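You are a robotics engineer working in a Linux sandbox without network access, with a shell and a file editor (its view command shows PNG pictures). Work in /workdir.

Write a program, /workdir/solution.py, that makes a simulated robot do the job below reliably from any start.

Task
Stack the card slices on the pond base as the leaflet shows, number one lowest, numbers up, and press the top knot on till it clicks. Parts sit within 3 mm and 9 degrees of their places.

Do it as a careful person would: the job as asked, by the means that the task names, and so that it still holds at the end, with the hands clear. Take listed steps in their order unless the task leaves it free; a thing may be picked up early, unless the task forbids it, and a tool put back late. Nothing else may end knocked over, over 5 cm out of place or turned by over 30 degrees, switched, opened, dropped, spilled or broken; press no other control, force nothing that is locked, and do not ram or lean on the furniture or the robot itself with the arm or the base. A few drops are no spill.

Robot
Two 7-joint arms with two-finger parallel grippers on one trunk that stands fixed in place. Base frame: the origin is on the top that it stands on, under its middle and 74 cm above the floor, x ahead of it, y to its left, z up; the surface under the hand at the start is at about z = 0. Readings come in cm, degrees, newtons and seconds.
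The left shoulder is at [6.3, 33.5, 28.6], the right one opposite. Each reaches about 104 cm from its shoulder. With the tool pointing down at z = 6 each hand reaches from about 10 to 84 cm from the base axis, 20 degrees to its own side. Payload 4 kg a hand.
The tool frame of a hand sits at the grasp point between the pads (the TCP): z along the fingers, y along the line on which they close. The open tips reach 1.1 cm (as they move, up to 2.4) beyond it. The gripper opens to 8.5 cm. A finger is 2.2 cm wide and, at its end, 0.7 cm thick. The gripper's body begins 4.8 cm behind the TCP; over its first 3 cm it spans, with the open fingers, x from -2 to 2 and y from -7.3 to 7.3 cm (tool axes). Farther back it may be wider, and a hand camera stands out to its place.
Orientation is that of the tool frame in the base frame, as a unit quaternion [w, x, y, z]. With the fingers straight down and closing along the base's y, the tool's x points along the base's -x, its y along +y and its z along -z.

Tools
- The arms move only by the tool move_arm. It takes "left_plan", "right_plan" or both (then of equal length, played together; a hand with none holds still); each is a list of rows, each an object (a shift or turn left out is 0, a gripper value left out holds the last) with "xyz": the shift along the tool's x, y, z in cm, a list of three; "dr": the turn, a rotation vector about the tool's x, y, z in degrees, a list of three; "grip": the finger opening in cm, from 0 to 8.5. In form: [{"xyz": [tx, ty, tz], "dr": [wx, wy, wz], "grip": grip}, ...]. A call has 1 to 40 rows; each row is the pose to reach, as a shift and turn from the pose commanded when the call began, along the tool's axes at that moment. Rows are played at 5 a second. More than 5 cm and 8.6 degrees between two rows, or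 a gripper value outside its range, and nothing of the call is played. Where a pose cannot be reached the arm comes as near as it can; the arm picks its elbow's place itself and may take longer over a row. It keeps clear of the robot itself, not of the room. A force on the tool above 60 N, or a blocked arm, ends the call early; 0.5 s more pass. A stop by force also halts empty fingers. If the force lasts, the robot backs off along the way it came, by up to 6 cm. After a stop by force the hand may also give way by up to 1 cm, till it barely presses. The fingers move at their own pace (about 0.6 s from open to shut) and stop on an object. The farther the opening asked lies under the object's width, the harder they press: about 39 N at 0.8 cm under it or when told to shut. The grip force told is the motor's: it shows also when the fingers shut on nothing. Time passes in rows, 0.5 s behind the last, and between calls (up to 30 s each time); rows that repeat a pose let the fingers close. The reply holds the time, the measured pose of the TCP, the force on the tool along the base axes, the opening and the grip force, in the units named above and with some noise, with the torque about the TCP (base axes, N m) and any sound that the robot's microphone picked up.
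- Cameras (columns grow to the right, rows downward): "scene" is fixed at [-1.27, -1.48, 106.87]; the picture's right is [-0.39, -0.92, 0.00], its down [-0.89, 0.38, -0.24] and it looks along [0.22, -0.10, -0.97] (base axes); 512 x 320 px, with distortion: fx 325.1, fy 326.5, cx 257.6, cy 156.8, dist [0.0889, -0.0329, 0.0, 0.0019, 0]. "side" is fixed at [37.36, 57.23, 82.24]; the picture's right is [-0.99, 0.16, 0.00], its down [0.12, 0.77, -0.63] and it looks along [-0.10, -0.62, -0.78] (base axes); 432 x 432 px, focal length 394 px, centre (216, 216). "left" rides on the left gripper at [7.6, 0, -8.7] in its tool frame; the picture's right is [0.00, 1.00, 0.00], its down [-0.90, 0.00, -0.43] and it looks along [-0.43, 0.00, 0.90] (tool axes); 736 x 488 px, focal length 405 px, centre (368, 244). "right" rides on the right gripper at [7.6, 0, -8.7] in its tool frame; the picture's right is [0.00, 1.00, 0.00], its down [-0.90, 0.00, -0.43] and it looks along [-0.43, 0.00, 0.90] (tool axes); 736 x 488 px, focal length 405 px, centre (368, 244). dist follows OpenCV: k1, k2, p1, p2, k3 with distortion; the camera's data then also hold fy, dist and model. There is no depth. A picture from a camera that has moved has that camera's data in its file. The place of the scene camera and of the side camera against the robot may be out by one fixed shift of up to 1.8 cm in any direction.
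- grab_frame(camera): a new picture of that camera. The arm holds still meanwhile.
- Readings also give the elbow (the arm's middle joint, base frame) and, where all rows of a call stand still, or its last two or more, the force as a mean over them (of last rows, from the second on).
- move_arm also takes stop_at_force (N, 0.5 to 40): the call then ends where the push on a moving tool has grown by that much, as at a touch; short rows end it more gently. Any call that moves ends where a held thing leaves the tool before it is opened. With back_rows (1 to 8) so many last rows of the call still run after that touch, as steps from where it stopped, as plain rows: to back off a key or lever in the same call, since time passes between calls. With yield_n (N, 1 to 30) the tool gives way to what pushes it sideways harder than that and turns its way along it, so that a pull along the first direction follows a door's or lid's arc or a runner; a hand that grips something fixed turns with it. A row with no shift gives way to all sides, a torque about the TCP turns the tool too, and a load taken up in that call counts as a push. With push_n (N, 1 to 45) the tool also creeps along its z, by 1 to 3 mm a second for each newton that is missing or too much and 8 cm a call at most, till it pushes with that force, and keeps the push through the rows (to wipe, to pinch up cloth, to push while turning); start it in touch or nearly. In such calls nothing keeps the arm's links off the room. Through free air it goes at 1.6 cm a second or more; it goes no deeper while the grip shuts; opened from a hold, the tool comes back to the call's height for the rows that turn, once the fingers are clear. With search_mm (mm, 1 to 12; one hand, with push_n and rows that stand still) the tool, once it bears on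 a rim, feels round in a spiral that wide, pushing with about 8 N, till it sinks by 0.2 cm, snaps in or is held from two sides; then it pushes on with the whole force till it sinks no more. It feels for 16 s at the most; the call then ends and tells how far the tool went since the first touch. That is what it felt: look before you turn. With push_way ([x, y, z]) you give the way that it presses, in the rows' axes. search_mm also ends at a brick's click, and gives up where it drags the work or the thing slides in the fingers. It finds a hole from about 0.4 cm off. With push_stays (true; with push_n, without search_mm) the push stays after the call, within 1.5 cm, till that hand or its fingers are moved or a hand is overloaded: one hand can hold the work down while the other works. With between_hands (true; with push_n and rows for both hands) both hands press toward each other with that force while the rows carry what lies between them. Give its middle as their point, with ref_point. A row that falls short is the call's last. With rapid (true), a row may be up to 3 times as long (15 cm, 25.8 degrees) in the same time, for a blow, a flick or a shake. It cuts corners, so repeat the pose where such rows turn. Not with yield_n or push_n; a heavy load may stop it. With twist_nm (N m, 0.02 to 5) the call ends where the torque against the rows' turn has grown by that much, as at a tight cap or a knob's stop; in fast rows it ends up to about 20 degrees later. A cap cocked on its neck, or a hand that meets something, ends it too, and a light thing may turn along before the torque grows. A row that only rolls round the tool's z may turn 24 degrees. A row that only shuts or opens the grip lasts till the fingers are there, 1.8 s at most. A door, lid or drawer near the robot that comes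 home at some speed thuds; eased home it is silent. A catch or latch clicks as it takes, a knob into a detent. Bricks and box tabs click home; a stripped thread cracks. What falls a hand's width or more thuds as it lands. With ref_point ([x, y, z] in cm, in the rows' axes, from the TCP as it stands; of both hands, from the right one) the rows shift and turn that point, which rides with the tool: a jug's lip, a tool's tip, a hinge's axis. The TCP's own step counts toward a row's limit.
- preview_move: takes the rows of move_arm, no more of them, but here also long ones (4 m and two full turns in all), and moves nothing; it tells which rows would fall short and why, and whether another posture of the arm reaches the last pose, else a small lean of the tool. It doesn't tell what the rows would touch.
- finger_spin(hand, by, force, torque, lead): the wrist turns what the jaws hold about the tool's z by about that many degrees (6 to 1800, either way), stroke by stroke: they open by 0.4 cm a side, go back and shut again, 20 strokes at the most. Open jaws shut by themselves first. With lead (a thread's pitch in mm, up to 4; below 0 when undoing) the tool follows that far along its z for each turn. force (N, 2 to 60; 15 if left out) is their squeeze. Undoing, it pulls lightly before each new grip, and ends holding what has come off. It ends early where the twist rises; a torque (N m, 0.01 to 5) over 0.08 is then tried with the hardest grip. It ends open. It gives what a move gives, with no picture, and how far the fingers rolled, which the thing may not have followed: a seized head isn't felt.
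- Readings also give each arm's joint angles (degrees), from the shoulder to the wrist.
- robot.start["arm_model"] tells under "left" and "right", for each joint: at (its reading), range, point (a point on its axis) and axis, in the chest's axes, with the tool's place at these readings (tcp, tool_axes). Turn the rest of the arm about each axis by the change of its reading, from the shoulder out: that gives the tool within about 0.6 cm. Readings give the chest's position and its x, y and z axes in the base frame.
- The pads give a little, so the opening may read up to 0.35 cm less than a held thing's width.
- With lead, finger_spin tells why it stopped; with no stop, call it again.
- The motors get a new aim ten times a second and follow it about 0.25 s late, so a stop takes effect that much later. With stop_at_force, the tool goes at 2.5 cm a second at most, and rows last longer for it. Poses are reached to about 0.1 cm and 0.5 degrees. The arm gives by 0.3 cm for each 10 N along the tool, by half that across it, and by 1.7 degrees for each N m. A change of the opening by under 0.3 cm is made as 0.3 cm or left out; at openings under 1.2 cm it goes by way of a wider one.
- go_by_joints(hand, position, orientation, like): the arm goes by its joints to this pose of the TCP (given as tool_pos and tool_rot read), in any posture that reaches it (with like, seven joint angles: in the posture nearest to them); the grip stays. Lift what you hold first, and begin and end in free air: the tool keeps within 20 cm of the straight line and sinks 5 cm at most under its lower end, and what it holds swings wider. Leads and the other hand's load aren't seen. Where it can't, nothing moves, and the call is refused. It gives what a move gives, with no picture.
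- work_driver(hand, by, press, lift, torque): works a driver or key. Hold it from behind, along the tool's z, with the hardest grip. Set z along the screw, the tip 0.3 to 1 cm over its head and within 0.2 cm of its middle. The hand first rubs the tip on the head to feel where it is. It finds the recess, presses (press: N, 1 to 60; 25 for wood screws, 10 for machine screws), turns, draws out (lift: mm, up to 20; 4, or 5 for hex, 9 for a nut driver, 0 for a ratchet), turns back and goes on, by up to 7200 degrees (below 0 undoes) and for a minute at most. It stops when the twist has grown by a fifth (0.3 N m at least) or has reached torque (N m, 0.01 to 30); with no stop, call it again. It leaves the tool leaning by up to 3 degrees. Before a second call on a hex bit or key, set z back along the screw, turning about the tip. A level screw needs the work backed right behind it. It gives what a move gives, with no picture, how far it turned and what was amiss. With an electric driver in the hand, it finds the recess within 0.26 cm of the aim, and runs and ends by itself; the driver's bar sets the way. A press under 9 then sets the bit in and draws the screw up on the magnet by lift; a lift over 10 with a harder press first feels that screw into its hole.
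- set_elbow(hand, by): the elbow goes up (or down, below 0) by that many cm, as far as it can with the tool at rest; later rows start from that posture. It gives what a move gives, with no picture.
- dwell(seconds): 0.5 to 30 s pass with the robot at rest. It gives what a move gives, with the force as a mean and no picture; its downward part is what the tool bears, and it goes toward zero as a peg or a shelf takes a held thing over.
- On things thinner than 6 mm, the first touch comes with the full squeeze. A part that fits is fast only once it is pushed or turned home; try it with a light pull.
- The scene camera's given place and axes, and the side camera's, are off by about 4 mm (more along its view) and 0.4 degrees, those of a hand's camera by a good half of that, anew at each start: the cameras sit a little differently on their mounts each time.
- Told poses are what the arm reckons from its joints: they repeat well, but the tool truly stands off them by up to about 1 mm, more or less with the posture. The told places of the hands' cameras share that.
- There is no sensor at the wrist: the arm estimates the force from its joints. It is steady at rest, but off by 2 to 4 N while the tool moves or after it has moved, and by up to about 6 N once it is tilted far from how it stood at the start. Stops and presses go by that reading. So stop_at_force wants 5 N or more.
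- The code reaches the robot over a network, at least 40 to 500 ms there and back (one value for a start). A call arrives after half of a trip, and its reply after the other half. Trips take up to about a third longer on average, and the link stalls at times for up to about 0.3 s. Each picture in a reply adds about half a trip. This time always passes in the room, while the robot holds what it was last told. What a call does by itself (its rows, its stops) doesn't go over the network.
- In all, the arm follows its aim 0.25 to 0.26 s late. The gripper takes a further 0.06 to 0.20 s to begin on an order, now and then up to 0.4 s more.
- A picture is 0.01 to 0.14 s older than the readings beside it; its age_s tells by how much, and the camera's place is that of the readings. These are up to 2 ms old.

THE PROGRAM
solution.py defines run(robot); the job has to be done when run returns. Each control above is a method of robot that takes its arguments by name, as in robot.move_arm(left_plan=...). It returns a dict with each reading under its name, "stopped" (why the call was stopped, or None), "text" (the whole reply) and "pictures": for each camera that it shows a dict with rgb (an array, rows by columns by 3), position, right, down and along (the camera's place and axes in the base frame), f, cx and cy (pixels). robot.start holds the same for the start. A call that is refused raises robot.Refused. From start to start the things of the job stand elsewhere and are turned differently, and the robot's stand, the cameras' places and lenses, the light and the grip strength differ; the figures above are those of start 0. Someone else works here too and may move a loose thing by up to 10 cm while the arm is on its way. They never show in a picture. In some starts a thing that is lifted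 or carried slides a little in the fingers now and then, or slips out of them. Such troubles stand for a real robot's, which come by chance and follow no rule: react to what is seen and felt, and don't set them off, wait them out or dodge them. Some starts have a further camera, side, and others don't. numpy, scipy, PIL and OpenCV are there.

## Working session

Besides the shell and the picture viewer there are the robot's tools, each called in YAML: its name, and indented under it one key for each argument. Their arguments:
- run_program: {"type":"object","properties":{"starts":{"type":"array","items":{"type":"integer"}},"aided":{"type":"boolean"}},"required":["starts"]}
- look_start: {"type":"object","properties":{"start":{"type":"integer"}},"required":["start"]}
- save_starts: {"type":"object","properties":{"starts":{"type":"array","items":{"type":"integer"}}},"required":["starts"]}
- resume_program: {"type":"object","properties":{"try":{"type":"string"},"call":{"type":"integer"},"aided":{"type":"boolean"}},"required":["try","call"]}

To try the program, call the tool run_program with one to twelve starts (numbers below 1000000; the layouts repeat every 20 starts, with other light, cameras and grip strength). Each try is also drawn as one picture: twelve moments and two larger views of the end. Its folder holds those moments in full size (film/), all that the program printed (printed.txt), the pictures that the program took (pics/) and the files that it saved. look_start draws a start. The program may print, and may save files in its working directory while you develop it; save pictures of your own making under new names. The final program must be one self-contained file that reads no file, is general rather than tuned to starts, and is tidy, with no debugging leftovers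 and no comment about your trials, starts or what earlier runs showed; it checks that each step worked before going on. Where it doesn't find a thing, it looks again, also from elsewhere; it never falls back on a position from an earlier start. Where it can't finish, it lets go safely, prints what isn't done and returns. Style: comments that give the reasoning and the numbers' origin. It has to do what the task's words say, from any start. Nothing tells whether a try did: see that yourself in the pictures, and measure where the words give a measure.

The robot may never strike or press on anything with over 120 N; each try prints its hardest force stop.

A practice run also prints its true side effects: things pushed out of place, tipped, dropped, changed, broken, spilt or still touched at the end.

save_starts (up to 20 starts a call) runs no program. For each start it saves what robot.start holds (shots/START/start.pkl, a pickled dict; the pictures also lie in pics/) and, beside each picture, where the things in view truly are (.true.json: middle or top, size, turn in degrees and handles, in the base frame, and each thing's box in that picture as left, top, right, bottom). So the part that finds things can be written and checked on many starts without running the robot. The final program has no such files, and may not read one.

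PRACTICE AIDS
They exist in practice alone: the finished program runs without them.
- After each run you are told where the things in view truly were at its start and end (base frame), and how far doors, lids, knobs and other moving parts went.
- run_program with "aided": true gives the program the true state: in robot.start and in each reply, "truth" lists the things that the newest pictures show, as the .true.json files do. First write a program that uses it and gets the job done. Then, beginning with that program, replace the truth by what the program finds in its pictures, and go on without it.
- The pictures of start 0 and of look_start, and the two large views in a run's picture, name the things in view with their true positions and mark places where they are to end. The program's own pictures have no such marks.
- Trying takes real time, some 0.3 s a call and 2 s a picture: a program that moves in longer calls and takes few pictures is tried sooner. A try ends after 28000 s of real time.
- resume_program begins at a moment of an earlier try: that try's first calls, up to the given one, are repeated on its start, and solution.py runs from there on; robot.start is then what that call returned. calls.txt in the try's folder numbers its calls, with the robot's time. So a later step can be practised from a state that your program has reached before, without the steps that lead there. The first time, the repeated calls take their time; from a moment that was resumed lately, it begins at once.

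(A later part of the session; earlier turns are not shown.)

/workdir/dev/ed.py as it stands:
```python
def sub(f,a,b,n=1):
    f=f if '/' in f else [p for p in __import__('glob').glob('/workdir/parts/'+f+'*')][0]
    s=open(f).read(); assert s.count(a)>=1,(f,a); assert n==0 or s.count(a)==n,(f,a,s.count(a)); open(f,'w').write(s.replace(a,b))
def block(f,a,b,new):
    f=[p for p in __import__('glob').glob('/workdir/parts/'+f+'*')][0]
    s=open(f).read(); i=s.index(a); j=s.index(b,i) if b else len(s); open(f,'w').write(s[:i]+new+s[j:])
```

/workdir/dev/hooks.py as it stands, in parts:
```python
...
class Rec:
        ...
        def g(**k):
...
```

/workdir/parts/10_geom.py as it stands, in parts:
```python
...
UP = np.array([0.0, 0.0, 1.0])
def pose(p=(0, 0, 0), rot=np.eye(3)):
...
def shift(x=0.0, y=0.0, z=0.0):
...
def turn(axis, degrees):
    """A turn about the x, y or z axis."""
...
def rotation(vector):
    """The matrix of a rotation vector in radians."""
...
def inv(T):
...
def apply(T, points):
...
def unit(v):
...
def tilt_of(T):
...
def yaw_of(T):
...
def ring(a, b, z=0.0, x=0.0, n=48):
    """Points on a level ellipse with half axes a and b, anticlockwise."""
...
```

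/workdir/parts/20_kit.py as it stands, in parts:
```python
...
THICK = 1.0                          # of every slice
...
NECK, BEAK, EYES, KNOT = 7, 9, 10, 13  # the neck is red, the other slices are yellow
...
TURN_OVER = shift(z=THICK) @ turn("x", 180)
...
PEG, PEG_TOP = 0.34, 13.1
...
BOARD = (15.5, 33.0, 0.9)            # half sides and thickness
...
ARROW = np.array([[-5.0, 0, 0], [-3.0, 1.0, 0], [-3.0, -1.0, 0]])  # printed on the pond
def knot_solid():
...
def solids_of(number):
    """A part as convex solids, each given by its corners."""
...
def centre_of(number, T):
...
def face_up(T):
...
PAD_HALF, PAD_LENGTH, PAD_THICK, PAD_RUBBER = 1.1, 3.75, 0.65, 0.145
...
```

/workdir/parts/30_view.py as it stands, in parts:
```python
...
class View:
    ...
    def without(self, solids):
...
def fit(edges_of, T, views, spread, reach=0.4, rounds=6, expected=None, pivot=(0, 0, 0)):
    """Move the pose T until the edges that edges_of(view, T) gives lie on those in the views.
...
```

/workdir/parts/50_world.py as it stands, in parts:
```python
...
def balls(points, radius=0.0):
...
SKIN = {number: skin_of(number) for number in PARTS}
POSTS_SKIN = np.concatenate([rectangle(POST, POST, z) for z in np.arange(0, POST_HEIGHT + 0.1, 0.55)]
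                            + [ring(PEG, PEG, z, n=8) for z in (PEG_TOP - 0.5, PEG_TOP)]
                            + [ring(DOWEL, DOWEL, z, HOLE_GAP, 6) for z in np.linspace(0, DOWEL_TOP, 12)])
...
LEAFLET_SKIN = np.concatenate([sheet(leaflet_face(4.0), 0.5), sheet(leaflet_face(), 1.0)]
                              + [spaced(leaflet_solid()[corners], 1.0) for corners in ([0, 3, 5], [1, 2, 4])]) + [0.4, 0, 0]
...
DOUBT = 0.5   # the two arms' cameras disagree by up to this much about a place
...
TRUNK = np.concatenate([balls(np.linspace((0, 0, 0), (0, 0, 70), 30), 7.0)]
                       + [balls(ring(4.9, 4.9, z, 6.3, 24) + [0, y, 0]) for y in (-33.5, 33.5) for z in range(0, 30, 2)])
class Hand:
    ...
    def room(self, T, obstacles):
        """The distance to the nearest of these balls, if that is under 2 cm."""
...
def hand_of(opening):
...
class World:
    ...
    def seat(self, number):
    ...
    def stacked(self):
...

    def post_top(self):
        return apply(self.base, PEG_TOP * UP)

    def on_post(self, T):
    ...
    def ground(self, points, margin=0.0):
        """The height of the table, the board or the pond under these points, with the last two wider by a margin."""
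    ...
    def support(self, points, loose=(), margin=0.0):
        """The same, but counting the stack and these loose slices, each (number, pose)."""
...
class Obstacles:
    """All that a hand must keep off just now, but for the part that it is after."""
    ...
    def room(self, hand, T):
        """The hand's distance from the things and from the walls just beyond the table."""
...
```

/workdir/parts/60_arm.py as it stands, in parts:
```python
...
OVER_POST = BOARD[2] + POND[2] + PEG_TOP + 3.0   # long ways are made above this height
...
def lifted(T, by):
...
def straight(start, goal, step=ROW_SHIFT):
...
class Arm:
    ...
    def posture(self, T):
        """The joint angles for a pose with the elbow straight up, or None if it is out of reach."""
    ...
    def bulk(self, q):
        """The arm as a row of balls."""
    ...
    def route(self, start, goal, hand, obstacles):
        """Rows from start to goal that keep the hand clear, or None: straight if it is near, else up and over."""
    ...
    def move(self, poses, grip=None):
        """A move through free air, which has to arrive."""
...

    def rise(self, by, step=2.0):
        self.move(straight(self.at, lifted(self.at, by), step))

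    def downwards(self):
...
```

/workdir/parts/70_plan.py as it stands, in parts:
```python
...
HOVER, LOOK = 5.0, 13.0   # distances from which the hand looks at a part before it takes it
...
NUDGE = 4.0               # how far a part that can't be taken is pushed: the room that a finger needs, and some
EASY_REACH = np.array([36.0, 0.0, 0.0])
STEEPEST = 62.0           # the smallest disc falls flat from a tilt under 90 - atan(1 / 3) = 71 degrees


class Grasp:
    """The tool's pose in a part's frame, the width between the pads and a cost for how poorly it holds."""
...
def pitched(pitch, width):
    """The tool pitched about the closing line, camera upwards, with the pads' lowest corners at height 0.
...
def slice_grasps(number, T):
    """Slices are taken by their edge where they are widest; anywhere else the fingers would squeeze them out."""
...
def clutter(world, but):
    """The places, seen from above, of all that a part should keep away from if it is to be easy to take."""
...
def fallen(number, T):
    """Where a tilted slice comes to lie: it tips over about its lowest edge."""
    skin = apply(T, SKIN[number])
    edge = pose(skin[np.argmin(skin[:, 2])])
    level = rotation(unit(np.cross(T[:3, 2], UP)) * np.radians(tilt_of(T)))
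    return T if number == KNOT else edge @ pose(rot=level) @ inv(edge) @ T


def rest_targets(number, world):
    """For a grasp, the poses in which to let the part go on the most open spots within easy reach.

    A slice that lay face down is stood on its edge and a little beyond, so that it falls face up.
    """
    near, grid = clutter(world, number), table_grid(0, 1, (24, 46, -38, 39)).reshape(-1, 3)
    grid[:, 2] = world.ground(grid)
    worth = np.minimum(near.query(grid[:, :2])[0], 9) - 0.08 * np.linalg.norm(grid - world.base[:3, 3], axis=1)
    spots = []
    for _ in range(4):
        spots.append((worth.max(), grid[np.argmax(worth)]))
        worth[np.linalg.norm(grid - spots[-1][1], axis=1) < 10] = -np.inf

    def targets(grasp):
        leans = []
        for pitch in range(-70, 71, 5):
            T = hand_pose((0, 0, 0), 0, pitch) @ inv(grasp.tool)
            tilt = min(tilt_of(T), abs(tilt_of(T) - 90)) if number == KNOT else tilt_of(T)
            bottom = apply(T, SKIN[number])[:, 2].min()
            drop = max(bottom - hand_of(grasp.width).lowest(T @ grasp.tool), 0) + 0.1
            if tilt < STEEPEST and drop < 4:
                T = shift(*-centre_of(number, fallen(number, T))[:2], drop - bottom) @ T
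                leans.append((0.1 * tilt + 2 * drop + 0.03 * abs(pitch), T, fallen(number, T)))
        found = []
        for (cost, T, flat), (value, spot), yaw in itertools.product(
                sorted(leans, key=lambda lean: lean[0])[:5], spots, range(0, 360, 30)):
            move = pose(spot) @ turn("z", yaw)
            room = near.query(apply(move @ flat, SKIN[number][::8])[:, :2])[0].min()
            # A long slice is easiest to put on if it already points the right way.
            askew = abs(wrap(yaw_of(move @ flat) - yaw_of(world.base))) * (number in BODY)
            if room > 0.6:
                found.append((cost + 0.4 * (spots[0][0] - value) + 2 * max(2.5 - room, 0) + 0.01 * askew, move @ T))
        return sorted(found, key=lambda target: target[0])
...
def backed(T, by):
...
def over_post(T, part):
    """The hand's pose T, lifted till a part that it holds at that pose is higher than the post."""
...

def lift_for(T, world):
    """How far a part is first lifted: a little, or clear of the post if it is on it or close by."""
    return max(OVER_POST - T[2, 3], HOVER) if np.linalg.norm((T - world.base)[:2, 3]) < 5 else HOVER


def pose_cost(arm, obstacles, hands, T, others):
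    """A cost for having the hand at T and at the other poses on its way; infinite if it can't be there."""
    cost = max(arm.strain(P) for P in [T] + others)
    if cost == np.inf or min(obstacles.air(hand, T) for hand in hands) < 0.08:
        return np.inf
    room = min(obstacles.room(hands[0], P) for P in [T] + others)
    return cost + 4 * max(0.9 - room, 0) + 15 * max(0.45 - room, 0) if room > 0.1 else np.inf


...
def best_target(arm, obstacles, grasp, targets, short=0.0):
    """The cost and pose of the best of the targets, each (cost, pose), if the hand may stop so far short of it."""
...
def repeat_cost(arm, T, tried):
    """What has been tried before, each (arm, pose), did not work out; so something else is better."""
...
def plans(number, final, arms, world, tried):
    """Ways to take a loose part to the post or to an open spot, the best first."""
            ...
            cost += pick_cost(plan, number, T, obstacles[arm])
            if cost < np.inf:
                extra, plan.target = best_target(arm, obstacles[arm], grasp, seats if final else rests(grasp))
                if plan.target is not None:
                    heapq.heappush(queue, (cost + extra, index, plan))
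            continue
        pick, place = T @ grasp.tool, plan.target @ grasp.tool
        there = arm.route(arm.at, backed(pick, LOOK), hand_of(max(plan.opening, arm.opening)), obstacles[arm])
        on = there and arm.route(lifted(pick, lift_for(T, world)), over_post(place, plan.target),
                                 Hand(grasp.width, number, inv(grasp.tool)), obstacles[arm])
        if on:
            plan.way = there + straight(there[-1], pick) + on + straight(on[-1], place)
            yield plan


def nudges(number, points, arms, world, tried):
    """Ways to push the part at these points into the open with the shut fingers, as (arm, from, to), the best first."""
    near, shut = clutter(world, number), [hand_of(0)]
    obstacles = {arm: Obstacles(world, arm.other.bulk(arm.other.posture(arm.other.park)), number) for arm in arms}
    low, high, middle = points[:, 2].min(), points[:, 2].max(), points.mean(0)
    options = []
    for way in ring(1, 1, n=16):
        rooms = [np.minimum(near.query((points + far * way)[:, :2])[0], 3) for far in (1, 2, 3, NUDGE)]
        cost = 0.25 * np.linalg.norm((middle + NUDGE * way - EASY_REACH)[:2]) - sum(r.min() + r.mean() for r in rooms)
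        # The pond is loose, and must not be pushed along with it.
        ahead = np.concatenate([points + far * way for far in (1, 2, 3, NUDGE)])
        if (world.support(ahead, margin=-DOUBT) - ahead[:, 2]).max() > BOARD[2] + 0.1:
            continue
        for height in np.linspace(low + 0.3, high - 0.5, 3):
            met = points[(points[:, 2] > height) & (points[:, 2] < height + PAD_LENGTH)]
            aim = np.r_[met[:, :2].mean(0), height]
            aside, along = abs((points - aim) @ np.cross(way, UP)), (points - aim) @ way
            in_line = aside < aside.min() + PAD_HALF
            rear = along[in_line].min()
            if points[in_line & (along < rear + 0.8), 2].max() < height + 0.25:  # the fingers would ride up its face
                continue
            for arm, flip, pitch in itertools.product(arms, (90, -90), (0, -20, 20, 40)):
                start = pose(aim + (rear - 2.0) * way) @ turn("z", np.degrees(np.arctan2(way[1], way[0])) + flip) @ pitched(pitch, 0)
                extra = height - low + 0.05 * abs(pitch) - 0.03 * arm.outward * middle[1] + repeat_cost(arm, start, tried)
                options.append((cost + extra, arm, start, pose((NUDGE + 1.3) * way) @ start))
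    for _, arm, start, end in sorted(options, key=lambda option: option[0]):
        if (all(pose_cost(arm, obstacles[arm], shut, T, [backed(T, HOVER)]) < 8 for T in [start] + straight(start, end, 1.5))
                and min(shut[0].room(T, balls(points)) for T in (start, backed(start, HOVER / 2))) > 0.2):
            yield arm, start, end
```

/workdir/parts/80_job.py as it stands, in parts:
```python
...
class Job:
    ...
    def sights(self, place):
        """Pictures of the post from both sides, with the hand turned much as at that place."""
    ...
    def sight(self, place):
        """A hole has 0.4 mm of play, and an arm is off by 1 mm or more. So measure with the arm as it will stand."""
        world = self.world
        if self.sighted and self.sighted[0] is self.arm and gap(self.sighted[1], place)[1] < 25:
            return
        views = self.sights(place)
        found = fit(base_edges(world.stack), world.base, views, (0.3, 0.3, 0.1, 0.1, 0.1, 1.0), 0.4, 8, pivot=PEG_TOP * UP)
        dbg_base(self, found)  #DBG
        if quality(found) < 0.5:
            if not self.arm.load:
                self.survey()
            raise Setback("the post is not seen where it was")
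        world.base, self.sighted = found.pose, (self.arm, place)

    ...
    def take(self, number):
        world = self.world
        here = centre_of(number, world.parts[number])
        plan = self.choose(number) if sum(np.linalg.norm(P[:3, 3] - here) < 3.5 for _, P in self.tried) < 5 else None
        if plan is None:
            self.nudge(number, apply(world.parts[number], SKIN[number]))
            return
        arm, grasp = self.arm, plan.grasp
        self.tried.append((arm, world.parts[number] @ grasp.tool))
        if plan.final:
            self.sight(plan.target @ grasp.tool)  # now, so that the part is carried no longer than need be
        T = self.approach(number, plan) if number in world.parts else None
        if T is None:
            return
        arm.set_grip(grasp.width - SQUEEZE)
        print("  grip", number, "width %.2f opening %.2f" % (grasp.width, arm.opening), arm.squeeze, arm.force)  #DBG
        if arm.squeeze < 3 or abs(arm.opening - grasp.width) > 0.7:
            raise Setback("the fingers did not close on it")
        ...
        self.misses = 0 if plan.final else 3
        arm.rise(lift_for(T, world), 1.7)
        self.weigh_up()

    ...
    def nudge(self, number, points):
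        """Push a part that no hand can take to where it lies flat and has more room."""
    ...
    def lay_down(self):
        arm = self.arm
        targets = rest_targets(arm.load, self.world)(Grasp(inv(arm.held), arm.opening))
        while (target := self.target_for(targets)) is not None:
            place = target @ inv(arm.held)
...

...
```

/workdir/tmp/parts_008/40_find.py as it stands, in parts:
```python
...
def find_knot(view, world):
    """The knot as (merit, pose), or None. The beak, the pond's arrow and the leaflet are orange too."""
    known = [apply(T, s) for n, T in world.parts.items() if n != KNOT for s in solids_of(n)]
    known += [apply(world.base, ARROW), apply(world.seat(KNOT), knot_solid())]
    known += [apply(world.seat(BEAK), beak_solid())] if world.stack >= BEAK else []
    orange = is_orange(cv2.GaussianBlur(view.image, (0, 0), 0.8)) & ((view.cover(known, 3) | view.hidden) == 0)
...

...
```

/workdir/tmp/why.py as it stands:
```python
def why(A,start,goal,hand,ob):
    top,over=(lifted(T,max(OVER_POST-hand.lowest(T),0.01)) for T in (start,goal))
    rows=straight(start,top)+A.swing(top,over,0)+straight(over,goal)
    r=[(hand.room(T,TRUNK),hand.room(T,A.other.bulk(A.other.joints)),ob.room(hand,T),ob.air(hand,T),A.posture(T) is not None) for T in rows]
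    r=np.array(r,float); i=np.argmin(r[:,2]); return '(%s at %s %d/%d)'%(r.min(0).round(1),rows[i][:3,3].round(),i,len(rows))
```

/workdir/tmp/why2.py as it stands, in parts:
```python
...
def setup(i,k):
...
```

```bash
cd /workdir; sed -n 1,40p tmp/plan1.py; cat > tmp/bench.py <<'E'
exec(open('/workdir/tmp/why2.py').read().split("if __name__")[0])
# bench.py MODE seed0 seed1 : idealised recovery from random dropped states
def scene(mode,seed):
    rng=np.random.default_rng(seed); i=int(rng.integers(20))
    k=int(rng.integers(1,7)) if mode=='bodydown' else int(rng.integers(7,13)) if mode=='discdown' else int(rng.integers(2,14)) if mode!='pond' else int(rng.choice([7,7,8,9,10,11,12,13,13]))
    w,L,Rr=setup(i,k); home=centre_of(k,w.parts[k]); del w.parts[k]
    others=np.concatenate([apply(T,SKIN[n]) for n,T in list(w.parts.items())+w.stacked()]+[apply(w.base,POSTS_SKIN),apply(w.leaflet,LEAFLET_SKIN),TRUNK[:,:3]]); tree=cKDTree(others)
    for _ in range(5000):
        if mode=='pond': p=apply(w.base,[rng.uniform(-6,11.6),rng.uniform(-6.4,6.4),0])
        else: p=home+rng.random()**.6*(w.base[:3,3]-home)+np.r_[rng.normal(0,5,2),0]
        down=mode.endswith('down') or (mode=='pond' and rng.random()<.2)
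        T=turn('z',rng.uniform(0,360))@(turn('y',90) if k==13 else TURN_OVER if down else np.eye(4))
        T=pose(p-centre_of(k,T))@T; pts=apply(T,SKIN[k]); g=w.ground(pts); gc=w.ground(centre_of(k,T))
        if mode=='pond' and (gc<3 or w.ground(centre_of(k,T),-.4)<3): continue
        if g.max()>gc or w.ground(centre_of(k,T),-.4)<gc: continue
        T=shift(z=gc-pts[:,2].min())@T
        if tree.query(apply(T,SKIN[k]))[0].min()<(.15 if mode=='pond' else .3) or np.linalg.norm(centre_of(k,T)[:2])<13: continue
        pts=apply(T,SKIN[k])
        if (w.support(pts+[0,0,.11],w.parts.items(),0)-pts[:,2])[pts[:,2]<gc+.1].max()>.5: continue
        if apply(inv(w.leaflet),pts)[:,0].max()>0: continue
        w.parts[k]=T; return i,k,w,L,Rr
def solve(k,w,L,Rr):
    tried=[]; out=[]
    for step in range(7):
        T=w.parts[k]; p=next(plans(k,True,[L,Rr],w,tried),None)
        if p: out.append('OK'); return out
        p=next(plans(k,False,[L,Rr],w,tried),None)
        if p:
            pk=T@p.grasp.tool; tried.append((p.arm,pk)); w.parts[k]=T=fallen(k,p.target) if p.target[2,2]>-.5 or k==13 else p.target; pts=apply(T,SKIN[k]); w.parts[k]=shift(z=w.ground(centre_of(k,T))-pts[:,2].min())@T
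            out.append('relay%s(%d/%d,t%d)'%(p.arm.side[0],180-tilt_of(pk),180-tilt_of(p.target@p.grasp.tool),tilt_of(p.target))); continue
        n=next(nudges(k,apply(T,SKIN[k]),[L,Rr],w,tried),None)
        if n is None: out.append('STUCK'); return out
        tried.append((n[0],n[1])); T=pose(NUDGE*unit((n[2]-n[1])[:3,3]))@T; pts=apply(T,SKIN[k]); w.parts[k]=shift(z=w.ground(centre_of(k,T))-pts[:,2].min())@T; out.append('nudge')
    return out+['FAIL']
if __name__=='__main__' and len(sys.argv)>3:
    for seed in range(int(sys.argv[2]),int(sys.argv[3])):
        i,k,w,L,Rr=scene(sys.argv[1],seed); T=w.parts[k]; t0=time.time(); c=centre_of(k,T)
        print(seed,'lay',i,'part',k,c[:2].round(0),'loc',apply(inv(w.base),c)[:2].round(1),'yaw %.0f tilt %.0f'%(yaw_of(T),tilt_of(T)),*solve(k,w,L,Rr),'%.0fs'%(time.time()-t0),flush=True)
E
export OMP_NUM_THREADS=1; timeout 550 python3 tmp/bench.py bodydown 0 24 > tmp/o0 2>&1 & timeout 550 python3 tmp/bench.py pond 0 40 > tmp/o1 2>&1; wait; cat tmp/o0 tmp/o1
```

```text
exec(open('/workdir/dev/load.py').read())
TT=pickle.load(open('tmp/T.pkl','rb'))
class R: pass
exec(open('tmp/why.py').read())
def tilt_pose(k,t,w,rng=None):
    # tilt direction unknown: choose the one that rests best
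    best=None
    for way in range(0,360,5):
        if k==13:
            T=pose(t['centre'])@turn('z',t['yaw']+90)@turn('y',t['tilt'])@shift(z=-1.1); return T
        xs=np.concatenate(solids_of(k))[:,0]
        T=pose(t['centre'])@turn('z',way)@turn('y',t['tilt'])@turn('z',t['yaw']-way)@shift(-(xs.min()+xs.max())/2,0,-.5)
        P=apply(T,SKIN[k]); a=P[:,2]-w.ground(P); c=abs(a.min())+abs(P[:,2].min())*(t['tilt']>0)
        if best is None or c<best[0]: best=(c,T)
    return best[1]
for i in range(int(sys.argv[1]),20,2):
    r=R(); r.start=pickle.load(open('shots/%d/start.pkl'%i,'rb')); w=true_world(TT[i])
    L,Rr=Arm(r,'left',w),Arm(r,'right',w); L.other=Rr; Rr.other=L
    for A in (L,Rr): A.at=A.park; A.joints=A.posture(A.park)
    w.parts={k:tilt_pose(k,TT[i][k],w) for k in range(1,14) if k in TT[i]}
    out=[]; t0=time.time()
    for k in range(1,14):
        if k in w.parts:
            T=w.parts[k]; w.note(k,T); p=next(plans(k,True,(L,Rr),w,[]),None); tag=''
            if p is None: p=next(plans(k,False,(L,Rr),w,[]),None); tag='RELAY'
            if p is None: out.append('%d:NONE%s'%(k,next(nudges(k,apply(T,SKIN[k]),(L,Rr),w,[]),None) is not None))
            else:
                pk=T@p.grasp.tool; pl=p.target@p.grasp.tool
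                out.append('%d:%s%s%.0f/%.0f/%.0f'%(k,tag,p.arm.side[0].upper(),p.grasp.cost,180-tilt_of(pk),180-tilt_of(pl))+('n' if p.opening-p.grasp.width<1 else ''))
            del w.parts[k]
        w.stack=k
    print(i,' '.join(out),'%.0fs'%(time.time()-t0),flush=True)
0 lay 17 part 4 [35. 18.] loc [-6.2 11.9] yaw -67 tilt 180 relayr(59/59,t60) OK 2s
1 lay 9 part 4 [37. 24.] loc [-7.  13.7] yaw 119 tilt 180 relayr(54/65,t59) OK 2s
2 lay 16 part 2 [39.  3.] loc [ 9.1 10.9] yaw 39 tilt 180 relayl(50/70,t60) OK 2s
3 lay 16 part 1 [27. 17.] loc [-4.8 -1.1] yaw 34 tilt 180 nudge nudge nudge nudge nudge nudge nudge FAIL 6s
4 lay 14 part 6 [35. 19.] loc [-12.4   2.6] yaw 155 tilt 180 relayr(50/70,t60) OK 1s
5 lay 13 part 5 [21. -5.] loc [16.6 -2.4] yaw -179 tilt 180 relayl(50/70,t60) OK 1s
6 lay 8 part 4 [43. -1.] loc [-1.7  9.8] yaw -38 tilt 180 nudge relayr(50/70,t60) OK 2s
7 lay 18 part 4 [41.  9.] loc [-7.6 13. ] yaw -46 tilt 180 nudge nudge nudge nudge nudge nudge nudge FAIL 9s
8 lay 14 part 2 [42. -0.] loc [7.2 8.8] yaw 67 tilt 180 nudge relayl(59/59,t60) OK 4s
9 lay 8 part 6 [27.  8.] loc [-11.1  -5.9] yaw -102 tilt 180 nudge nudge nudge nudge nudge nudge nudge FAIL 8s
10 lay 15 part 6 [46.  3.] loc [ 8.6 18.5] yaw 153 tilt 180 nudge nudge nudge relayr(50/70,t60) OK 5s
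11 lay 2 part 1 [32.  9.] loc [-1.9  4.2] yaw 53 tilt 180 relayl(50/70,t60) OK 2s
12 lay 12 part 2 [37. 20.] loc [-3.   4.2] yaw 126 tilt 180 nudge nudge nudge relayr(54/64,t59) OK 4s
13 lay 17 part 6 [32. 12.] loc [-0.6  9.3] yaw -32 tilt 180 nudge nudge nudge nudge nudge nudge nudge FAIL 9s
14 lay 3 part 5 [ 27. -11.] loc [23.  -5.8] yaw -129 tilt 180 relayl(54/65,t59) OK 2s
15 lay 18 part 5 [25. 12.] loc [-10.2  -2.9] yaw -160 tilt 180 nudge nudge nudge nudge nudge nudge nudge FAIL 8s
16 lay 10 part 4 [39. 12.] loc [-10.2  11.3] yaw -136 tilt 180 relayl(50/70,t60) OK 1s
17 lay 14 part 6 [48.  1.] loc [ 5.8 15.4] yaw 88 tilt 180 relayr(50/70,t60) OK 2s
18 lay 17 part 3 [21. -7.] loc [18.8 -1.4] yaw -107 tilt 180 nudge nudge nudge nudge nudge relayl(50/70,t60) relayr(19/19,t0) FAIL 7s
19 lay 11 part 3 [24. -2.] loc [19.1 -3.7] yaw -80 tilt 180 nudge nudge nudge nudge nudge nudge nudge FAIL 7s
20 lay 17 part 2 [35.  6.] loc [ 5.6 12.2] yaw 147 tilt 180 nudge nudge nudge nudge nudge nudge nudge FAIL 8s
21 lay 6 part 5 [15. 15.] loc [-3.7 -7.8] yaw -133 tilt 180 nudge nudge nudge nudge nudge nudge nudge FAIL 5s
22 lay 15 part 3 [18. -3.] loc [15.1 -9.9] yaw 165 tilt 180 relayl(54/65,t59) OK 2s
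23 lay 0 part 5 [ 24. -19.] loc [15.9  0.8] yaw -125 tilt 180 nudge relayl(54/65,t59) OK 2s
0 lay 17 part 11 [24.  2.] loc [10.1  1.4] yaw -164 tilt 0 OK 0s
1 lay 9 part 10 [23.  6.] loc [11.1  0.2] yaw -136 tilt 180 relayr(55/64,t59) OK 13s
2 lay 16 part 8 [24.  5.] loc [ 6.8 -4. ] yaw 99 tilt 180 nudge nudge nudge relayl(55/64,t59) OK 53s
3 lay 16 part 7 [32. 14.] loc [-1.8  3.9] yaw 34 tilt 0 OK 1s
4 lay 14 part 13 [37.  6.] loc [0.6 3.9] yaw -46 tilt 90 STUCK 15s
5 lay 13 part 13 [23.  4.] loc [8.2 0.2] yaw 19 tilt 90 STUCK 12s
6 lay 8 part 10 [37. -1.] loc [-2.3  4.5] yaw -134 tilt 0 OK 0s
7 lay 18 part 11 [29. -6.] loc [8.  1.6] yaw 78 tilt 0 STUCK 29s
8 lay 14 part 8 [37.  9.] loc [-2.6  4. ] yaw 92 tilt 0 OK 1s
9 lay 8 part 13 [ 30. -10.] loc [ 6.4 -2.6] yaw 101 tilt 90 STUCK 16s
10 lay 15 part 13 [32. 14.] loc [-2.3  4.2] yaw -175 tilt 90 relayl(17/10,t90) OK 4s
11 lay 2 part 7 [23.  8.] loc [-1.2 -4.6] yaw -119 tilt 0 OK 1s
12 lay 12 part 8 [35.  6.] loc [10.5  1.9] yaw 147 tilt 0 OK 0s
13 lay 17 part 13 [27.  3.] loc [9.1 4. ] yaw 28 tilt 90 OK 0s
14 lay 3 part 13 [36.  8.] loc [3.7 3.4] yaw 168 tilt 90 STUCK 12s
15 lay 18 part 12 [26. -7.] loc [ 8.4 -2. ] yaw -154 tilt 180 STUCK 15s
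16 lay 10 part 11 [23.  0.] loc [ 1.6 -5.2] yaw -136 tilt 0 OK 1s
17 lay 14 part 13 [32. -2.] loc [ 8.3 -1.3] yaw 129 tilt 90 STUCK 10s
18 lay 17 part 9 [21. 16.] loc [-3.7 -1.6] yaw -141 tilt 0 STUCK 17s
19 lay 11 part 9 [28. 22.] loc [-5.4  0.2] yaw 23 tilt 180 nudge nudge nudge relayr(54/65,t59) OK 29s
20 lay 17 part 8 [18. 10.] loc [ 2.1 -4.8] yaw 147 tilt 0 OK 1s
21 lay 6 part 13 [26.  7.] loc [4.7 2.7] yaw -133 tilt 90 STUCK 10s
22 lay 15 part 9 [32.  5.] loc [6.4 4.6] yaw 151 tilt 0 OK 0s
23 lay 0 part 12 [18. -8.] loc [ 5.3 -4.8] yaw -125 tilt 180 nudge nudge nudge nudge relayl(54/65,t59) OK 54s
24 lay 7 part 8 [33. 13.] loc [4.  4.8] yaw -93 tilt 180 nudge relayr(65/55,t59) OK 29s
25 lay 10 part 7 [31.  4.] loc [-2.   3.4] yaw 127 tilt 0 OK 2s
26 lay 17 part 10 [25. 15.] loc [-3.2  2.6] yaw -139 tilt 0 OK 1s
27 lay 0 part 12 [18. -3.] loc [-0.5 -4.8] yaw -25 tilt 0 relayr(0/0,t0) OK 25s
28 lay 13 part 13 [26.  2.] loc [9.6 3.4] yaw 18 tilt 90 OK 0s
29 lay 18 part 7 [32.  4.] loc [-1.8  3.7] yaw -6 tilt 0 OK 1s
30 lay 2 part 8 [23.  5.] loc [ 1.6 -5.2] yaw -78 tilt 0 OK 1s
31 lay 10 part 13 [30.  7.] loc [-4.8  2.2] yaw -116 tilt 90 relayr(14/14,t90) OK 3s
32 lay 17 part 7 [22.  2.] loc [10.1 -1.2] yaw 148 tilt 0 OK 1s
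33 lay 17 part 9 [28.  8.] loc [4.  5.2] yaw -148 tilt 0 OK 0s
34 lay 1 part 7 [30. -3.] loc [ 9.4 -3.3] yaw 174 tilt 0 OK 1s
35 lay 2 part 9 [33.  5.] loc [2.1 5.6] yaw 35 tilt 0 OK 0s
36 lay 7 part 7 [33. 16.] loc [1. 5.] yaw -114 tilt 0 OK 1s
37 lay 3 part 12 [27.  6.] loc [ 5.6 -5.5] yaw 115 tilt 0 OK 0s
38 lay 4 part 10 [28. -2.] loc [-0.8 -5.1] yaw -30 tilt 0 OK 1s
39 lay 19 part 10 [28. -6.] loc [ 7.9 -4.5] yaw -21 tilt 0 OK 1s
```

```bash
cd /workdir; cp -r parts tmp/parts_010; cat > tmp/e.py <<'E'
exec(open('dev/ed.py').read())
sub('70','''STEEPEST = 62.0           # the smallest disc falls flat from a tilt under 90 - atan(1 / 3) = 71 degrees
''','')
sub('70','''    level = rotation(unit(np.cross(T[:3, 2], UP)) * np.radians(tilt_of(T)))
''','''    level = rotation(unit(np.cross(face_up(T)[:3, 2], UP)) * np.radians(tilt_of(face_up(T))))
''')
sub('70','''    spots = []
    for _ in range(4):''','''    steepest = np.degrees(np.arctan(np.ptp(SKIN[number][:, 0]) / THICK)) - 9  # safely short of its point of balance
    spots = []
    for _ in range(4):''')
sub('70','tilt < STEEPEST and','tilt < steepest and')
sub('70','for pitch in range(-70, 71, 5):','for pitch in range(-75, 76, 5):')
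E
python3 tmp/e.py; cat > tmp/fl.py <<'E'
exec(open('/workdir/tmp/bench.py').read().split("if __name__")[0])
for i in range(int(sys.argv[1]),20,2):
    k=1+i%6; w,L,Rr=setup(i,k); del w.parts[k]
    g=[g for g in slice_grasps(k,np.eye(4))][9]
    tg=rest_targets(k,w)(g); spots=[]
    for c,T in tg:
        p=centre_of(k,fallen(k,T))
        if all(np.linalg.norm(p-s)>3 for s in spots): spots.append(p)
    for s in spots[:4]:
        o=''
        for yaw in range(0,180,15):
            T=turn('z',yaw)@TURN_OVER; T=pose(s-centre_of(k,T))@T; T=shift(z=w.ground(s)-apply(T,SKIN[k])[:,2].min())@T; w.parts[k]=T
            p=next(plans(k,False,[L,Rr],w,[]),None); o+=p.arm.side[0] if p else '.'
        print(i,k,s[:2].round(0),'base',w.base[:2,3].round(0),o,flush=True)
E
export OMP_NUM_THREADS=1; timeout 550 python3 tmp/fl.py 0 > tmp/o0 2>&1 & timeout 550 python3 tmp/fl.py 1 > tmp/o1 2>&1; wait; sort -n tmp/o0 tmp/o1 | paste - - | column -t -s$'\t'
```

```text
bash: column: command not found
```

```bash
cd /workdir; sort -n tmp/o0 tmp/o1 | sed 's/ base//' | paste - - 
```

```text
                                                   ^	                                                   ^
    exec(open('/workdir/tmp/bench.py').read().split("if __name__")[0])	    exec(open('/workdir/tmp/bench.py').read().split("if __name__")[0])
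    exec(open('/workdir/tmp/why2.py').read().split("	    exec(open('/workdir/tmp/why2.py').read().split("
    ~~~~^^^^^^^^^^^^^^^^^^^^^^^^^^^^^^^^^^^^^^^^^^^^^^^^^^^^^^^^^^^^^^	    ~~~~^^^^^^^^^^^^^^^^^^^^^^^^^^^^^^^^^^^^^^^^^^^^^^^^^^^^^^^^^^^^^^
  File "/workdir/tmp/fl.py", line 1, in <module>	  File "/workdir/tmp/fl.py", line 1, in <module>
  File "<string>", line 1	  File "<string>", line 1
SyntaxError: unterminated string literal (detected at line 1)	SyntaxError: unterminated string literal (detected at line 1)
Traceback (most recent call last):	Traceback (most recent call last):
```

```bash
cd /workdir; sed -i "1s/.*/exec(open('\/workdir\/tmp\/bench.py').read().rsplit('if __name__',1)[0])/" tmp/fl.py; export OMP_NUM_THREADS=1; timeout 550 python3 tmp/fl.py 0 > tmp/o0 2>&1 & timeout 550 python3 tmp/fl.py 1 > tmp/o1 2>&1; wait; sort -n tmp/o0 tmp/o1 | sed 's/ base//' | paste - - 
```

```text
0 1 [24. 21.] [23. -3.] rr...rrrrrrr	0 1 [28. 37.] [23. -3.] ...rrrrrrrr.
0 1 [35. 12.] [23. -3.] r..llllrrr.r	0 1 [36. -9.] [23. -3.] .l.lllrrrr..
1 2 [ 30. -38.] [33.  7.] ...lllllll..	1 2 [29. 19.] [33.  7.] r...r.....rr
1 2 [30. 29.] [33.  7.] ..r.rrrrrrr.	1 2 [45. -4.] [33.  7.] rllllllrrr.r
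2 3 [ 25. -21.] [28.  7.] lrrrrrrrrrrl	2 3 [ 28. -38.] [28.  7.] rrrrrrlllrrr
2 3 [24. 19.] [28.  7.] llllll...lrr	2 3 [40. -4.] [28.  7.] rllllrrrrrrr
3 4 [29. 24.] [33. 12.] lrrlll...rrr	3 4 [45.  1.] [33. 12.] rlllllrrrrrr
3 4 [45. 17.] [33. 12.] llllllrrrrrl	3 4 [45. 34.] [33. 12.] llllllrrrlll
4 5 [ 33. -24.] [33. -3.] rrllrrrrrrrr	4 5 [ 43. -20.] [33. -3.] lllllrrrrrrr
4 5 [33. 36.] [33. -3.] lllrllllllll	4 5 [45.  2.] [33. -3.] rllllllrrrrr
5 6 [24. -5.] [23. 17.] lllllrllrrrr	5 6 [24. 33.] [23. 17.] llllrrrrrrrl
5 6 [33.  0.] [23. 17.] llllllrrrrrr	5 6 [33. 28.] [23. 17.] lrrrrrrrrrrl
6 1 [ 24. -33.] [23. 12.] ..llllll....	6 1 [ 34. -33.] [23. 12.] ...llllllll.
6 1 [ 44. -33.] [23. 12.] ....llrllll.	6 1 [36.  6.] [23. 12.] ..llllrrrr..
7 2 [ 28. -28.] [28. 17.] ..llllll....	7 2 [24. 29.] [28. 17.] ..r.......rr
7 2 [40.  6.] [28. 17.] ..llllrrrr.r	7 2 [41. 17.] [28. 17.] ...llllrrr..
8 3 [ 45. -14.] [33. -3.] llrlllrrrrrr	8 3 [29.  9.] [33. -3.] lrllllrr.rrr
8 3 [35. 36.] [33. -3.] lllrllrrrrll	8 3 [45.  1.] [33. -3.] llllllrrrrrr
9 4 [ 24. -28.] [23. 17.] .llllllllllr	9 4 [ 34. -28.] [23. 17.] ..llllllllll
9 4 [35.  6.] [23. 17.] llllllllllll	9 4 [35. 22.] [23. 17.] llllllllrrll
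10 5 [ 26. -18.] [28.  2.] lllllllrrrrr	10 5 [ 36. -25.] [28.  2.] rrllllrrrrrr
10 5 [ 38. -15.] [28.  2.] llllllrrrrrr	10 5 [40.  7.] [28.  2.] rlllllrrrrll
11 6 [25. 31.] [28. 17.] lllrrrrrrrrl	11 6 [28. -4.] [28. 17.] rrlrrrlrrrrr
11 6 [35. 30.] [28. 17.] llrrlrrrrrrl	11 6 [38.  0.] [28. 17.] lllllrrrrrrr
12 1 [29. 29.] [33. 17.] ..r.......r.	13 2 [ 35. -16.] [23. 12.] l..lllrrrr..
13 2 [ 35. -34.] [23. 12.] ...llllllll.	13 2 [35.  1.] [23. 12.] ..llllrrrr..
13 2 [36. 12.] [23. 12.] ...lllllrr..	
```

```bash
cd /workdir; cat > tmp/e.py <<'E'
exec(open('dev/ed.py').read())
sub('70','''    A slice that lay face down is stood on its edge and a little beyond, so that it falls face up.
''','''    A slice that lay face down is stood on its edge and a little beyond, so that it falls face up.
    If this grasp doesn't allow that, it is laid down as it was, but where the next grasp may.
''')
sub('70','''            if tilt < steepest and drop < 4:
                T = shift(*-centre_of(number, fallen(number, T))[:2], drop - bottom) @ T
                leans.append((0.1 * tilt + 2 * drop + 0.03 * abs(pitch), T, fallen(number, T)))
''','''            if (tilt < steepest or tilt > 172) and drop < 4:
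                T = shift(*-centre_of(number, fallen(number, T))[:2], drop - bottom) @ T
                leans.append((0.1 * tilt + 25 * (tilt > 90) + 2 * drop + 0.03 * abs(pitch), T, fallen(number, T)))
''')
sub('70','''sorted(leans, key=lambda lean: lean[0])[:5], spots''','''sorted(leans, key=lambda lean: lean[0])[:8], spots''')
block('70','def lift_for','def pose_cost','''def way_out(number, T, world, hand):
    """The hand's poses as it takes up a part: out from under the duck's body, then up, over the post if that is near."""
    skin = apply(T, SKIN[number][::3])

    def is_covered(points):
        return (world.support(points + PEG_TOP * UP, margin=0.3) > np.maximum(world.ground(points, 0.3), points[:, 2]) + 0.5).any()

    slides = (far * way for far in range(12) for way in ring(1, 1, n=12))
    free = pose(next(slide for slide in slides if not is_covered(skin + slide)) + 0.2 * UP) @ hand
    lift = max(OVER_POST - T[2, 3], HOVER) if np.linalg.norm((T - world.base)[:2, 3]) < 5 else HOVER
    return straight(hand, free, 1.0) + straight(free, lifted(free, lift), 1.7)


''')
sub('70','''        on = there and arm.route(lifted(pick, lift_for(T, world)), over_post(place, plan.target),
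''','''        on = there and arm.route(way_out(number, T, world, pick)[-1], over_post(place, plan.target),
''')
block('70','def nudges',None,'''def nudges(number, points, arms, world, tried):
    """Ways to push the part at these points into the open with the shut fingers, as (arm, from, to), the best first.

    The fingers push with their flat outer side, which stays upright however far the hand leans to keep off the duck.
    """
    near, shut = clutter(world, number), [hand_of(0)]
    obstacles = {arm: Obstacles(world, arm.other.bulk(arm.other.posture(arm.other.park)), number) for arm in arms}
    low, high, middle = points[:, 2].min(), points[:, 2].max(), points.mean(0)
    options = []
    for way, length in itertools.product(ring(1, 1, n=24), (NUDGE, NUDGE / 2)):
        across, ahead = np.cross(way, UP), [points + share * length * way for share in (0.25, 0.5, 0.75, 1)]
        # It may climb the board's edge, but the pond is loose and must not be pushed along.
        if max((world.support(p + 0.6 * UP, margin=-DOUBT) - p[:, 2]).max() for p in ahead) > BOARD[2] + 0.1:
            continue
        rooms = np.minimum(near.query(np.array(ahead)[..., :2])[0], 3)
        cost = 0.25 * np.linalg.norm((middle + length * way - EASY_REACH)[:2]) - np.sum(rooms.min(1) + rooms.mean(1)) - length
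        for height, off in itertools.product(np.linspace(low + 0.3, high - 0.5, 3), (0, -0.7, 0.7)):
            met = points[(points[:, 2] > height) & (points[:, 2] < height + PAD_LENGTH)]
            aim = np.r_[met[:, :2].mean(0), height] + off * across
            aside, along = abs((points - aim) @ across), (points - aim) @ way
            in_line = aside < aside.min() + PAD_HALF
            rear = along[in_line].min()
            if points[in_line & (along < rear + 0.8), 2].max() < height + 0.25:  # the fingers would ride up its face
                continue
            for arm, flip, pitch in itertools.product(arms, (90, -90), (0, -20, 20, 40, 55, 65)):
                heading = np.degrees(np.arctan2(way[1], way[0])) + flip
                start = pose(aim + (rear - 1.7) * way) @ turn("z", heading) @ pitched(pitch, 0)
                extra = height - low + 2 * abs(off) + 0.05 * abs(pitch) - 0.03 * arm.outward * middle[1]
                options.append((cost + extra + repeat_cost(arm, start, tried), arm, start, pose((length + 1) * way) @ start))
    for _, arm, start, end in sorted(options, key=lambda option: option[0]):
        if (all(pose_cost(arm, obstacles[arm], shut, T, [backed(T, HOVER)]) < 8 for T in [start] + straight(start, end, 1.5))
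                and min(shut[0].room(T, balls(points)) for T in (start, backed(start, HOVER / 2))) > 0.2):
            yield arm, start, end
''')
sub('80','''        arm.rise(lift_for(T, world), 1.7)
''','''        arm.move(way_out(number, T, world, arm.at))
''')
sub('80','''        if plan.final:
            self.sight(''','''        if plan.final and not world.on_post(world.parts[number]):
            self.sight(''')
sub('80','''        views = self.sights(place)
        found = fit(base''','''        views = [view.without(world.loose_solids()) for view in self.sights(place)]
        found = fit(base''')
sub('50','''    def post_top(self):''','''    def loose_solids(self, but=None):
        return [apply(T, solid) for number, T in self.parts.items() if number != but for solid in solids_of(number)]

    def post_top(self):''')
sub('40','''    known = [apply(T, s) for n, T in world.parts.items() if n != KNOT for s in solids_of(n)]
    known += [apply(world.base, ARROW), apply(world.seat(KNOT), knot_solid())]
''','''    known = world.loose_solids(but=KNOT) + [apply(world.base, ARROW), apply(world.seat(KNOT), knot_solid())]
''')
sub('80','''        targets = rest_targets(arm.load, self.world)(Grasp(inv(arm.held), arm.opening))
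''','''        targets = [(cost + repeat_cost(arm, T @ inv(arm.held), self.tried), T)
                   for cost, T in rest_targets(arm.load, self.world)(Grasp(inv(arm.held), arm.opening))]
''')
sub('60','''    def rise(self, by, step=2.0):
        self.move(straight(self.at, lifted(self.at, by), step))
''','''    def rise(self, by):
        self.move(straight(self.at, lifted(self.at, by), 2.0))
''')
sub('tmp/bench.py',"w.parts[k]=T=fallen(k,p.target) if p.target[2,2]>-.5 or k==13 else p.target","ts=[(c+repeat_cost(p.arm,X@p.grasp.tool,tried),X) for c,X in rest_targets(k,w)(p.grasp)]; p.target=best_target(p.arm,p.arm.obstacles(k),p.grasp,ts)[1]; w.parts[k]=T=fallen(k,p.target)")
sub('tmp/bench.py',"pose(NUDGE*unit((n[2]-n[1])[:3,3]))","pose((n[2]-n[1])[:3,3]-unit((n[2]-n[1])[:3,3]))")
E
python3 tmp/e.py; export OMP_NUM_THREADS=1; timeout 560 python3 tmp/bench.py bodydown 0 40 > tmp/o0 2>&1 & (for s in 2 4 5 7 9 14 15 17 18 19 21 23 27; do timeout 120 python3 tmp/bench.py pond $s $((s+1)); done > tmp/o1 2>&1) ; wait; cat tmp/o0 tmp/o1
```

```text
0 lay 17 part 4 [35. 18.] loc [-6.2 11.9] yaw -67 tilt 180 relayl(30/74,t75) OK 6s
1 lay 9 part 4 [37. 24.] loc [-7.  13.7] yaw 119 tilt 180 relayr(40/65,t75) OK 5s
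2 lay 16 part 2 [39.  3.] loc [ 9.1 10.9] yaw 39 tilt 180 relayl(50/60,t70) OK 4s
3 lay 16 part 1 [27. 17.] loc [-4.8 -1.1] yaw 34 tilt 180 relayl(19/14,t175) relayl(54/54,t70) OK 7s
4 lay 14 part 6 [35. 19.] loc [-12.4   2.6] yaw 155 tilt 180 relayr(40/65,t75) OK 4s
5 lay 13 part 5 [21. -5.] loc [16.6 -2.4] yaw -179 tilt 180 relayl(40/70,t70) OK 4s
6 lay 8 part 4 [43. -1.] loc [-1.7  9.8] yaw -38 tilt 180 relayr(40/65,t75) OK 1s
7 lay 18 part 4 [41.  9.] loc [-7.6 13. ] yaw -46 tilt 180 relayr(40/65,t75) OK 4s
8 lay 14 part 2 [42. -0.] loc [7.2 8.8] yaw 67 tilt 180 nudge relayl(50/59,t70) OK 8s
9 lay 8 part 6 [27.  8.] loc [-11.1  -5.9] yaw -102 tilt 180 relayr(30/74,t75) OK 4s
10 lay 15 part 6 [46.  3.] loc [ 8.6 18.5] yaw 153 tilt 180 relayr(30/74,t75) OK 3s
11 lay 2 part 1 [32.  9.] loc [-1.9  4.2] yaw 53 tilt 180 relayl(50/59,t70) OK 2s
12 lay 12 part 2 [37. 20.] loc [-3.   4.2] yaw 126 tilt 180 nudge STUCK 3s
13 lay 17 part 6 [32. 12.] loc [-0.6  9.3] yaw -32 tilt 180 relayl(30/74,t75) OK 2s
14 lay 3 part 5 [ 27. -11.] loc [23.  -5.8] yaw -129 tilt 180 relayr(30/74,t75) OK 4s
15 lay 18 part 5 [25. 12.] loc [-10.2  -2.9] yaw -160 tilt 180 relayl(30/74,t75) OK 4s
16 lay 10 part 4 [39. 12.] loc [-10.2  11.3] yaw -136 tilt 180 relayl(40/65,t75) OK 4s
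17 lay 14 part 6 [48.  1.] loc [ 5.8 15.4] yaw 88 tilt 180 relayr(30/75,t75) OK 7s
18 lay 17 part 3 [21. -7.] loc [18.8 -1.4] yaw -107 tilt 180 nudge relayl(40/65,t75) OK 6s
19 lay 11 part 3 [24. -2.] loc [19.1 -3.7] yaw -80 tilt 180 relayr(30/74,t75) OK 4s
20 lay 17 part 2 [35.  6.] loc [ 5.6 12.2] yaw 147 tilt 180 relayl(0/5,t175) relayl(54/59,t65) OK 11s
21 lay 6 part 5 [15. 15.] loc [-3.7 -7.8] yaw -133 tilt 180 nudge relayr(0/5,t175) relayr(30/74,t75) OK 8s
22 lay 15 part 3 [18. -3.] loc [15.1 -9.9] yaw 165 tilt 180 relayl(30/74,t75) relayr(19/19,t0) OK 5s
23 lay 0 part 5 [ 24. -19.] loc [15.9  0.8] yaw -125 tilt 180 relayl(30/74,t75) OK 3s
24 lay 7 part 2 [28.  8.] loc [9. 0.] yaw -157 tilt 180 nudge STUCK 1s
25 lay 10 part 1 [22. 15.] loc [-13.1  -5.8] yaw -178 tilt 180 relayr(50/59,t70) OK 4s
26 lay 17 part 3 [ 13. -11.] loc [23.1 -9.7] yaw -139 tilt 180 relayl(30/74,t75) relayr(19/19,t0) OK 5s
27 lay 0 part 5 [ 30. -18.] loc [14.6  7.1] yaw -25 tilt 180 relayr(30/74,t75) OK 4s
28 lay 13 part 6 [35. 19.] loc [-7.7 12.1] yaw 64 tilt 180 relayr(30/74,t75) OK 5s
29 lay 18 part 1 [25.  5.] loc [-3.6 -2.7] yaw 47 tilt 180 nudge nudge relayr(0/5,t175) relayl(50/59,t70) OK 9s
30 lay 2 part 2 [37.  0.] loc [6.6 9.3] yaw -140 tilt 180 nudge relayl(40/70,t70) OK 5s
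31 lay 10 part 6 [36. 16.] loc [-14.    7.8] yaw -8 tilt 180 relayr(30/74,t75) OK 5s
32 lay 17 part 1 [31. 14.] loc [-2.6  8.3] yaw -61 tilt 180 nudge relayr(54/55,t70) OK 5s
33 lay 17 part 3 [21. -9.] loc [21.3 -2.2] yaw 144 tilt 180 relayl(30/74,t75) relayr(19/19,t0) OK 4s
34 lay 1 part 1 [45. 10.] loc [-3.4 12.4] yaw 174 tilt 180 relayl(19/24,t175) relayr(39/69,t70) OK 9s
35 lay 2 part 3 [ 25. -15.] loc [22.2 -3.1] yaw -151 tilt 180 relayl(40/65,t75) OK 4s
36 lay 7 part 2 [41.  4.] loc [12.7 13.3] yaw -123 tilt 180 relayl(54/59,t65) OK 5s
37 lay 3 part 5 [29. -4.] loc [16.2 -3.5] yaw 102 tilt 180 relayl(30/75,t75) OK 5s
38 lay 4 part 3 [ 22. -15.] loc [ 12.2 -10.6] yaw -30 tilt 180 relayr(30/75,t75) OK 3s
39 lay 19 part 4 [44. 15.] loc [-12.8  11.2] yaw 86 tilt 180 relayl(30/74,t75) OK 8s
2 lay 16 part 8 [24.  5.] loc [ 6.8 -4. ] yaw 99 tilt 180 relayl(0/5,t175) relayr(59/54,t65) OK 67s
4 lay 14 part 13 [37.  6.] loc [0.6 3.9] yaw -46 tilt 90 nudge OK 12s
5 lay 13 part 13 [23.  4.] loc [8.2 0.2] yaw 19 tilt 90 STUCK 24s
7 lay 18 part 11 [29. -6.] loc [8.  1.6] yaw 78 tilt 0 STUCK 33s
9 lay 8 part 13 [ 30. -10.] loc [ 6.4 -2.6] yaw 101 tilt 90 STUCK 29s
14 lay 3 part 13 [36.  8.] loc [3.7 3.4] yaw 168 tilt 90 nudge relayl(10/10,t90) OK 14s
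15 lay 18 part 12 [26. -7.] loc [ 8.4 -2. ] yaw -154 tilt 180 nudge relayr(55/64,t59) OK 50s
17 lay 14 part 13 [32. -2.] loc [ 8.3 -1.3] yaw 129 tilt 90 STUCK 29s
18 lay 17 part 9 [21. 16.] loc [-3.7 -1.6] yaw -141 tilt 0 nudge STUCK 29s
19 lay 11 part 9 [28. 22.] loc [-5.4  0.2] yaw 23 tilt 180 relayl(19/14,t175) relayr(54/55,t70) OK 52s
21 lay 6 part 13 [26.  7.] loc [4.7 2.7] yaw -133 tilt 90 STUCK 23s
23 lay 0 part 12 [18. -8.] loc [ 5.3 -4.8] yaw -125 tilt 180 relayl(0/5,t175) relayr(64/54,t59) OK 74s
27 lay 0 part 12 [18. -3.] loc [-0.5 -4.8] yaw -25 tilt 0 relayr(0/0,t0) OK 30s
```

```bash
cd /workdir; cat > tmp/e.py <<'E'
exec(open('dev/ed.py').read())
sub('70','(0, -0.7, 0.7)','(0, -0.7, 0.7, -1.3, 1.3)')
sub('70','(0, -20, 20, 40, 55, 65)','(0, -20, 20, 40, 60, 75)')
sub('tmp/bench.py',"@T; pts=apply(T,SKIN[k]); w.parts[k]=shift(z=w.ground(centre_of(k,T))-pts[:,2].min())@T; out.append('nudge')","""@T
        while w.ground(centre_of(k,T))<3 and w.ground(apply(T,SKIN[k])).max()>3: T=pose(.3*unit((centre_of(k,T)-apply(w.base,[2.8,0,0]))*[1,1,0]))@T
        pts=apply(T,SKIN[k]); w.parts[k]=shift(z=w.ground(centre_of(k,T))-pts[:,2].min())@T; out.append('nudge(%d,%s)'%(180-tilt_of(n[1]),apply(inv(w.base),centre_of(k,T))[:2].round(1)))""")
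E
python3 tmp/e.py; export OMP_NUM_THREADS=1; (for s in 12 24; do python3 tmp/bench.py bodydown $s $((s+1)); done; for s in 5 7 9; do python3 tmp/bench.py pond $s $((s+1)); done) > tmp/o0 2>&1 & (for s in 17 18 21; do timeout 180 python3 tmp/bench.py pond $s $((s+1)); done > tmp/o1 2>&1) ; wait; cat tmp/o0 tmp/o1
```

```text
12 lay 12 part 2 [37. 20.] loc [-3.   4.2] yaw 126 tilt 180 nudge(0,[-1.5  8.7]) nudge(0,[ 0.5 12.2]) relayr(50/59,t70) OK 10s
24 lay 7 part 2 [28.  8.] loc [9. 0.] yaw -157 tilt 180 nudge(0,[12.9  4.3]) nudge(0,[11.9  8.2]) relayl(40/70,t70) OK 8s
5 lay 13 part 13 [23.  4.] loc [8.2 0.2] yaw 19 tilt 90 STUCK 37s
7 lay 18 part 11 [29. -6.] loc [8.  1.6] yaw 78 tilt 0 nudge(19,[11.4 -0.4]) OK 34s
9 lay 8 part 13 [ 30. -10.] loc [ 6.4 -2.6] yaw 101 tilt 90 nudge(19,[ 9.9 -0.6]) relayr(30/30,t90) OK 19s
17 lay 14 part 13 [32. -2.] loc [ 8.3 -1.3] yaw 129 tilt 90 nudge(19,[9.8 0.1]) relayr(30/30,t90) OK 21s
18 lay 17 part 9 [21. 16.] loc [-3.7 -1.6] yaw -141 tilt 0 nudge(0,[-8.3  1.5]) OK 19s
21 lay 6 part 13 [26.  7.] loc [4.7 2.7] yaw -133 tilt 90 STUCK 33s
```

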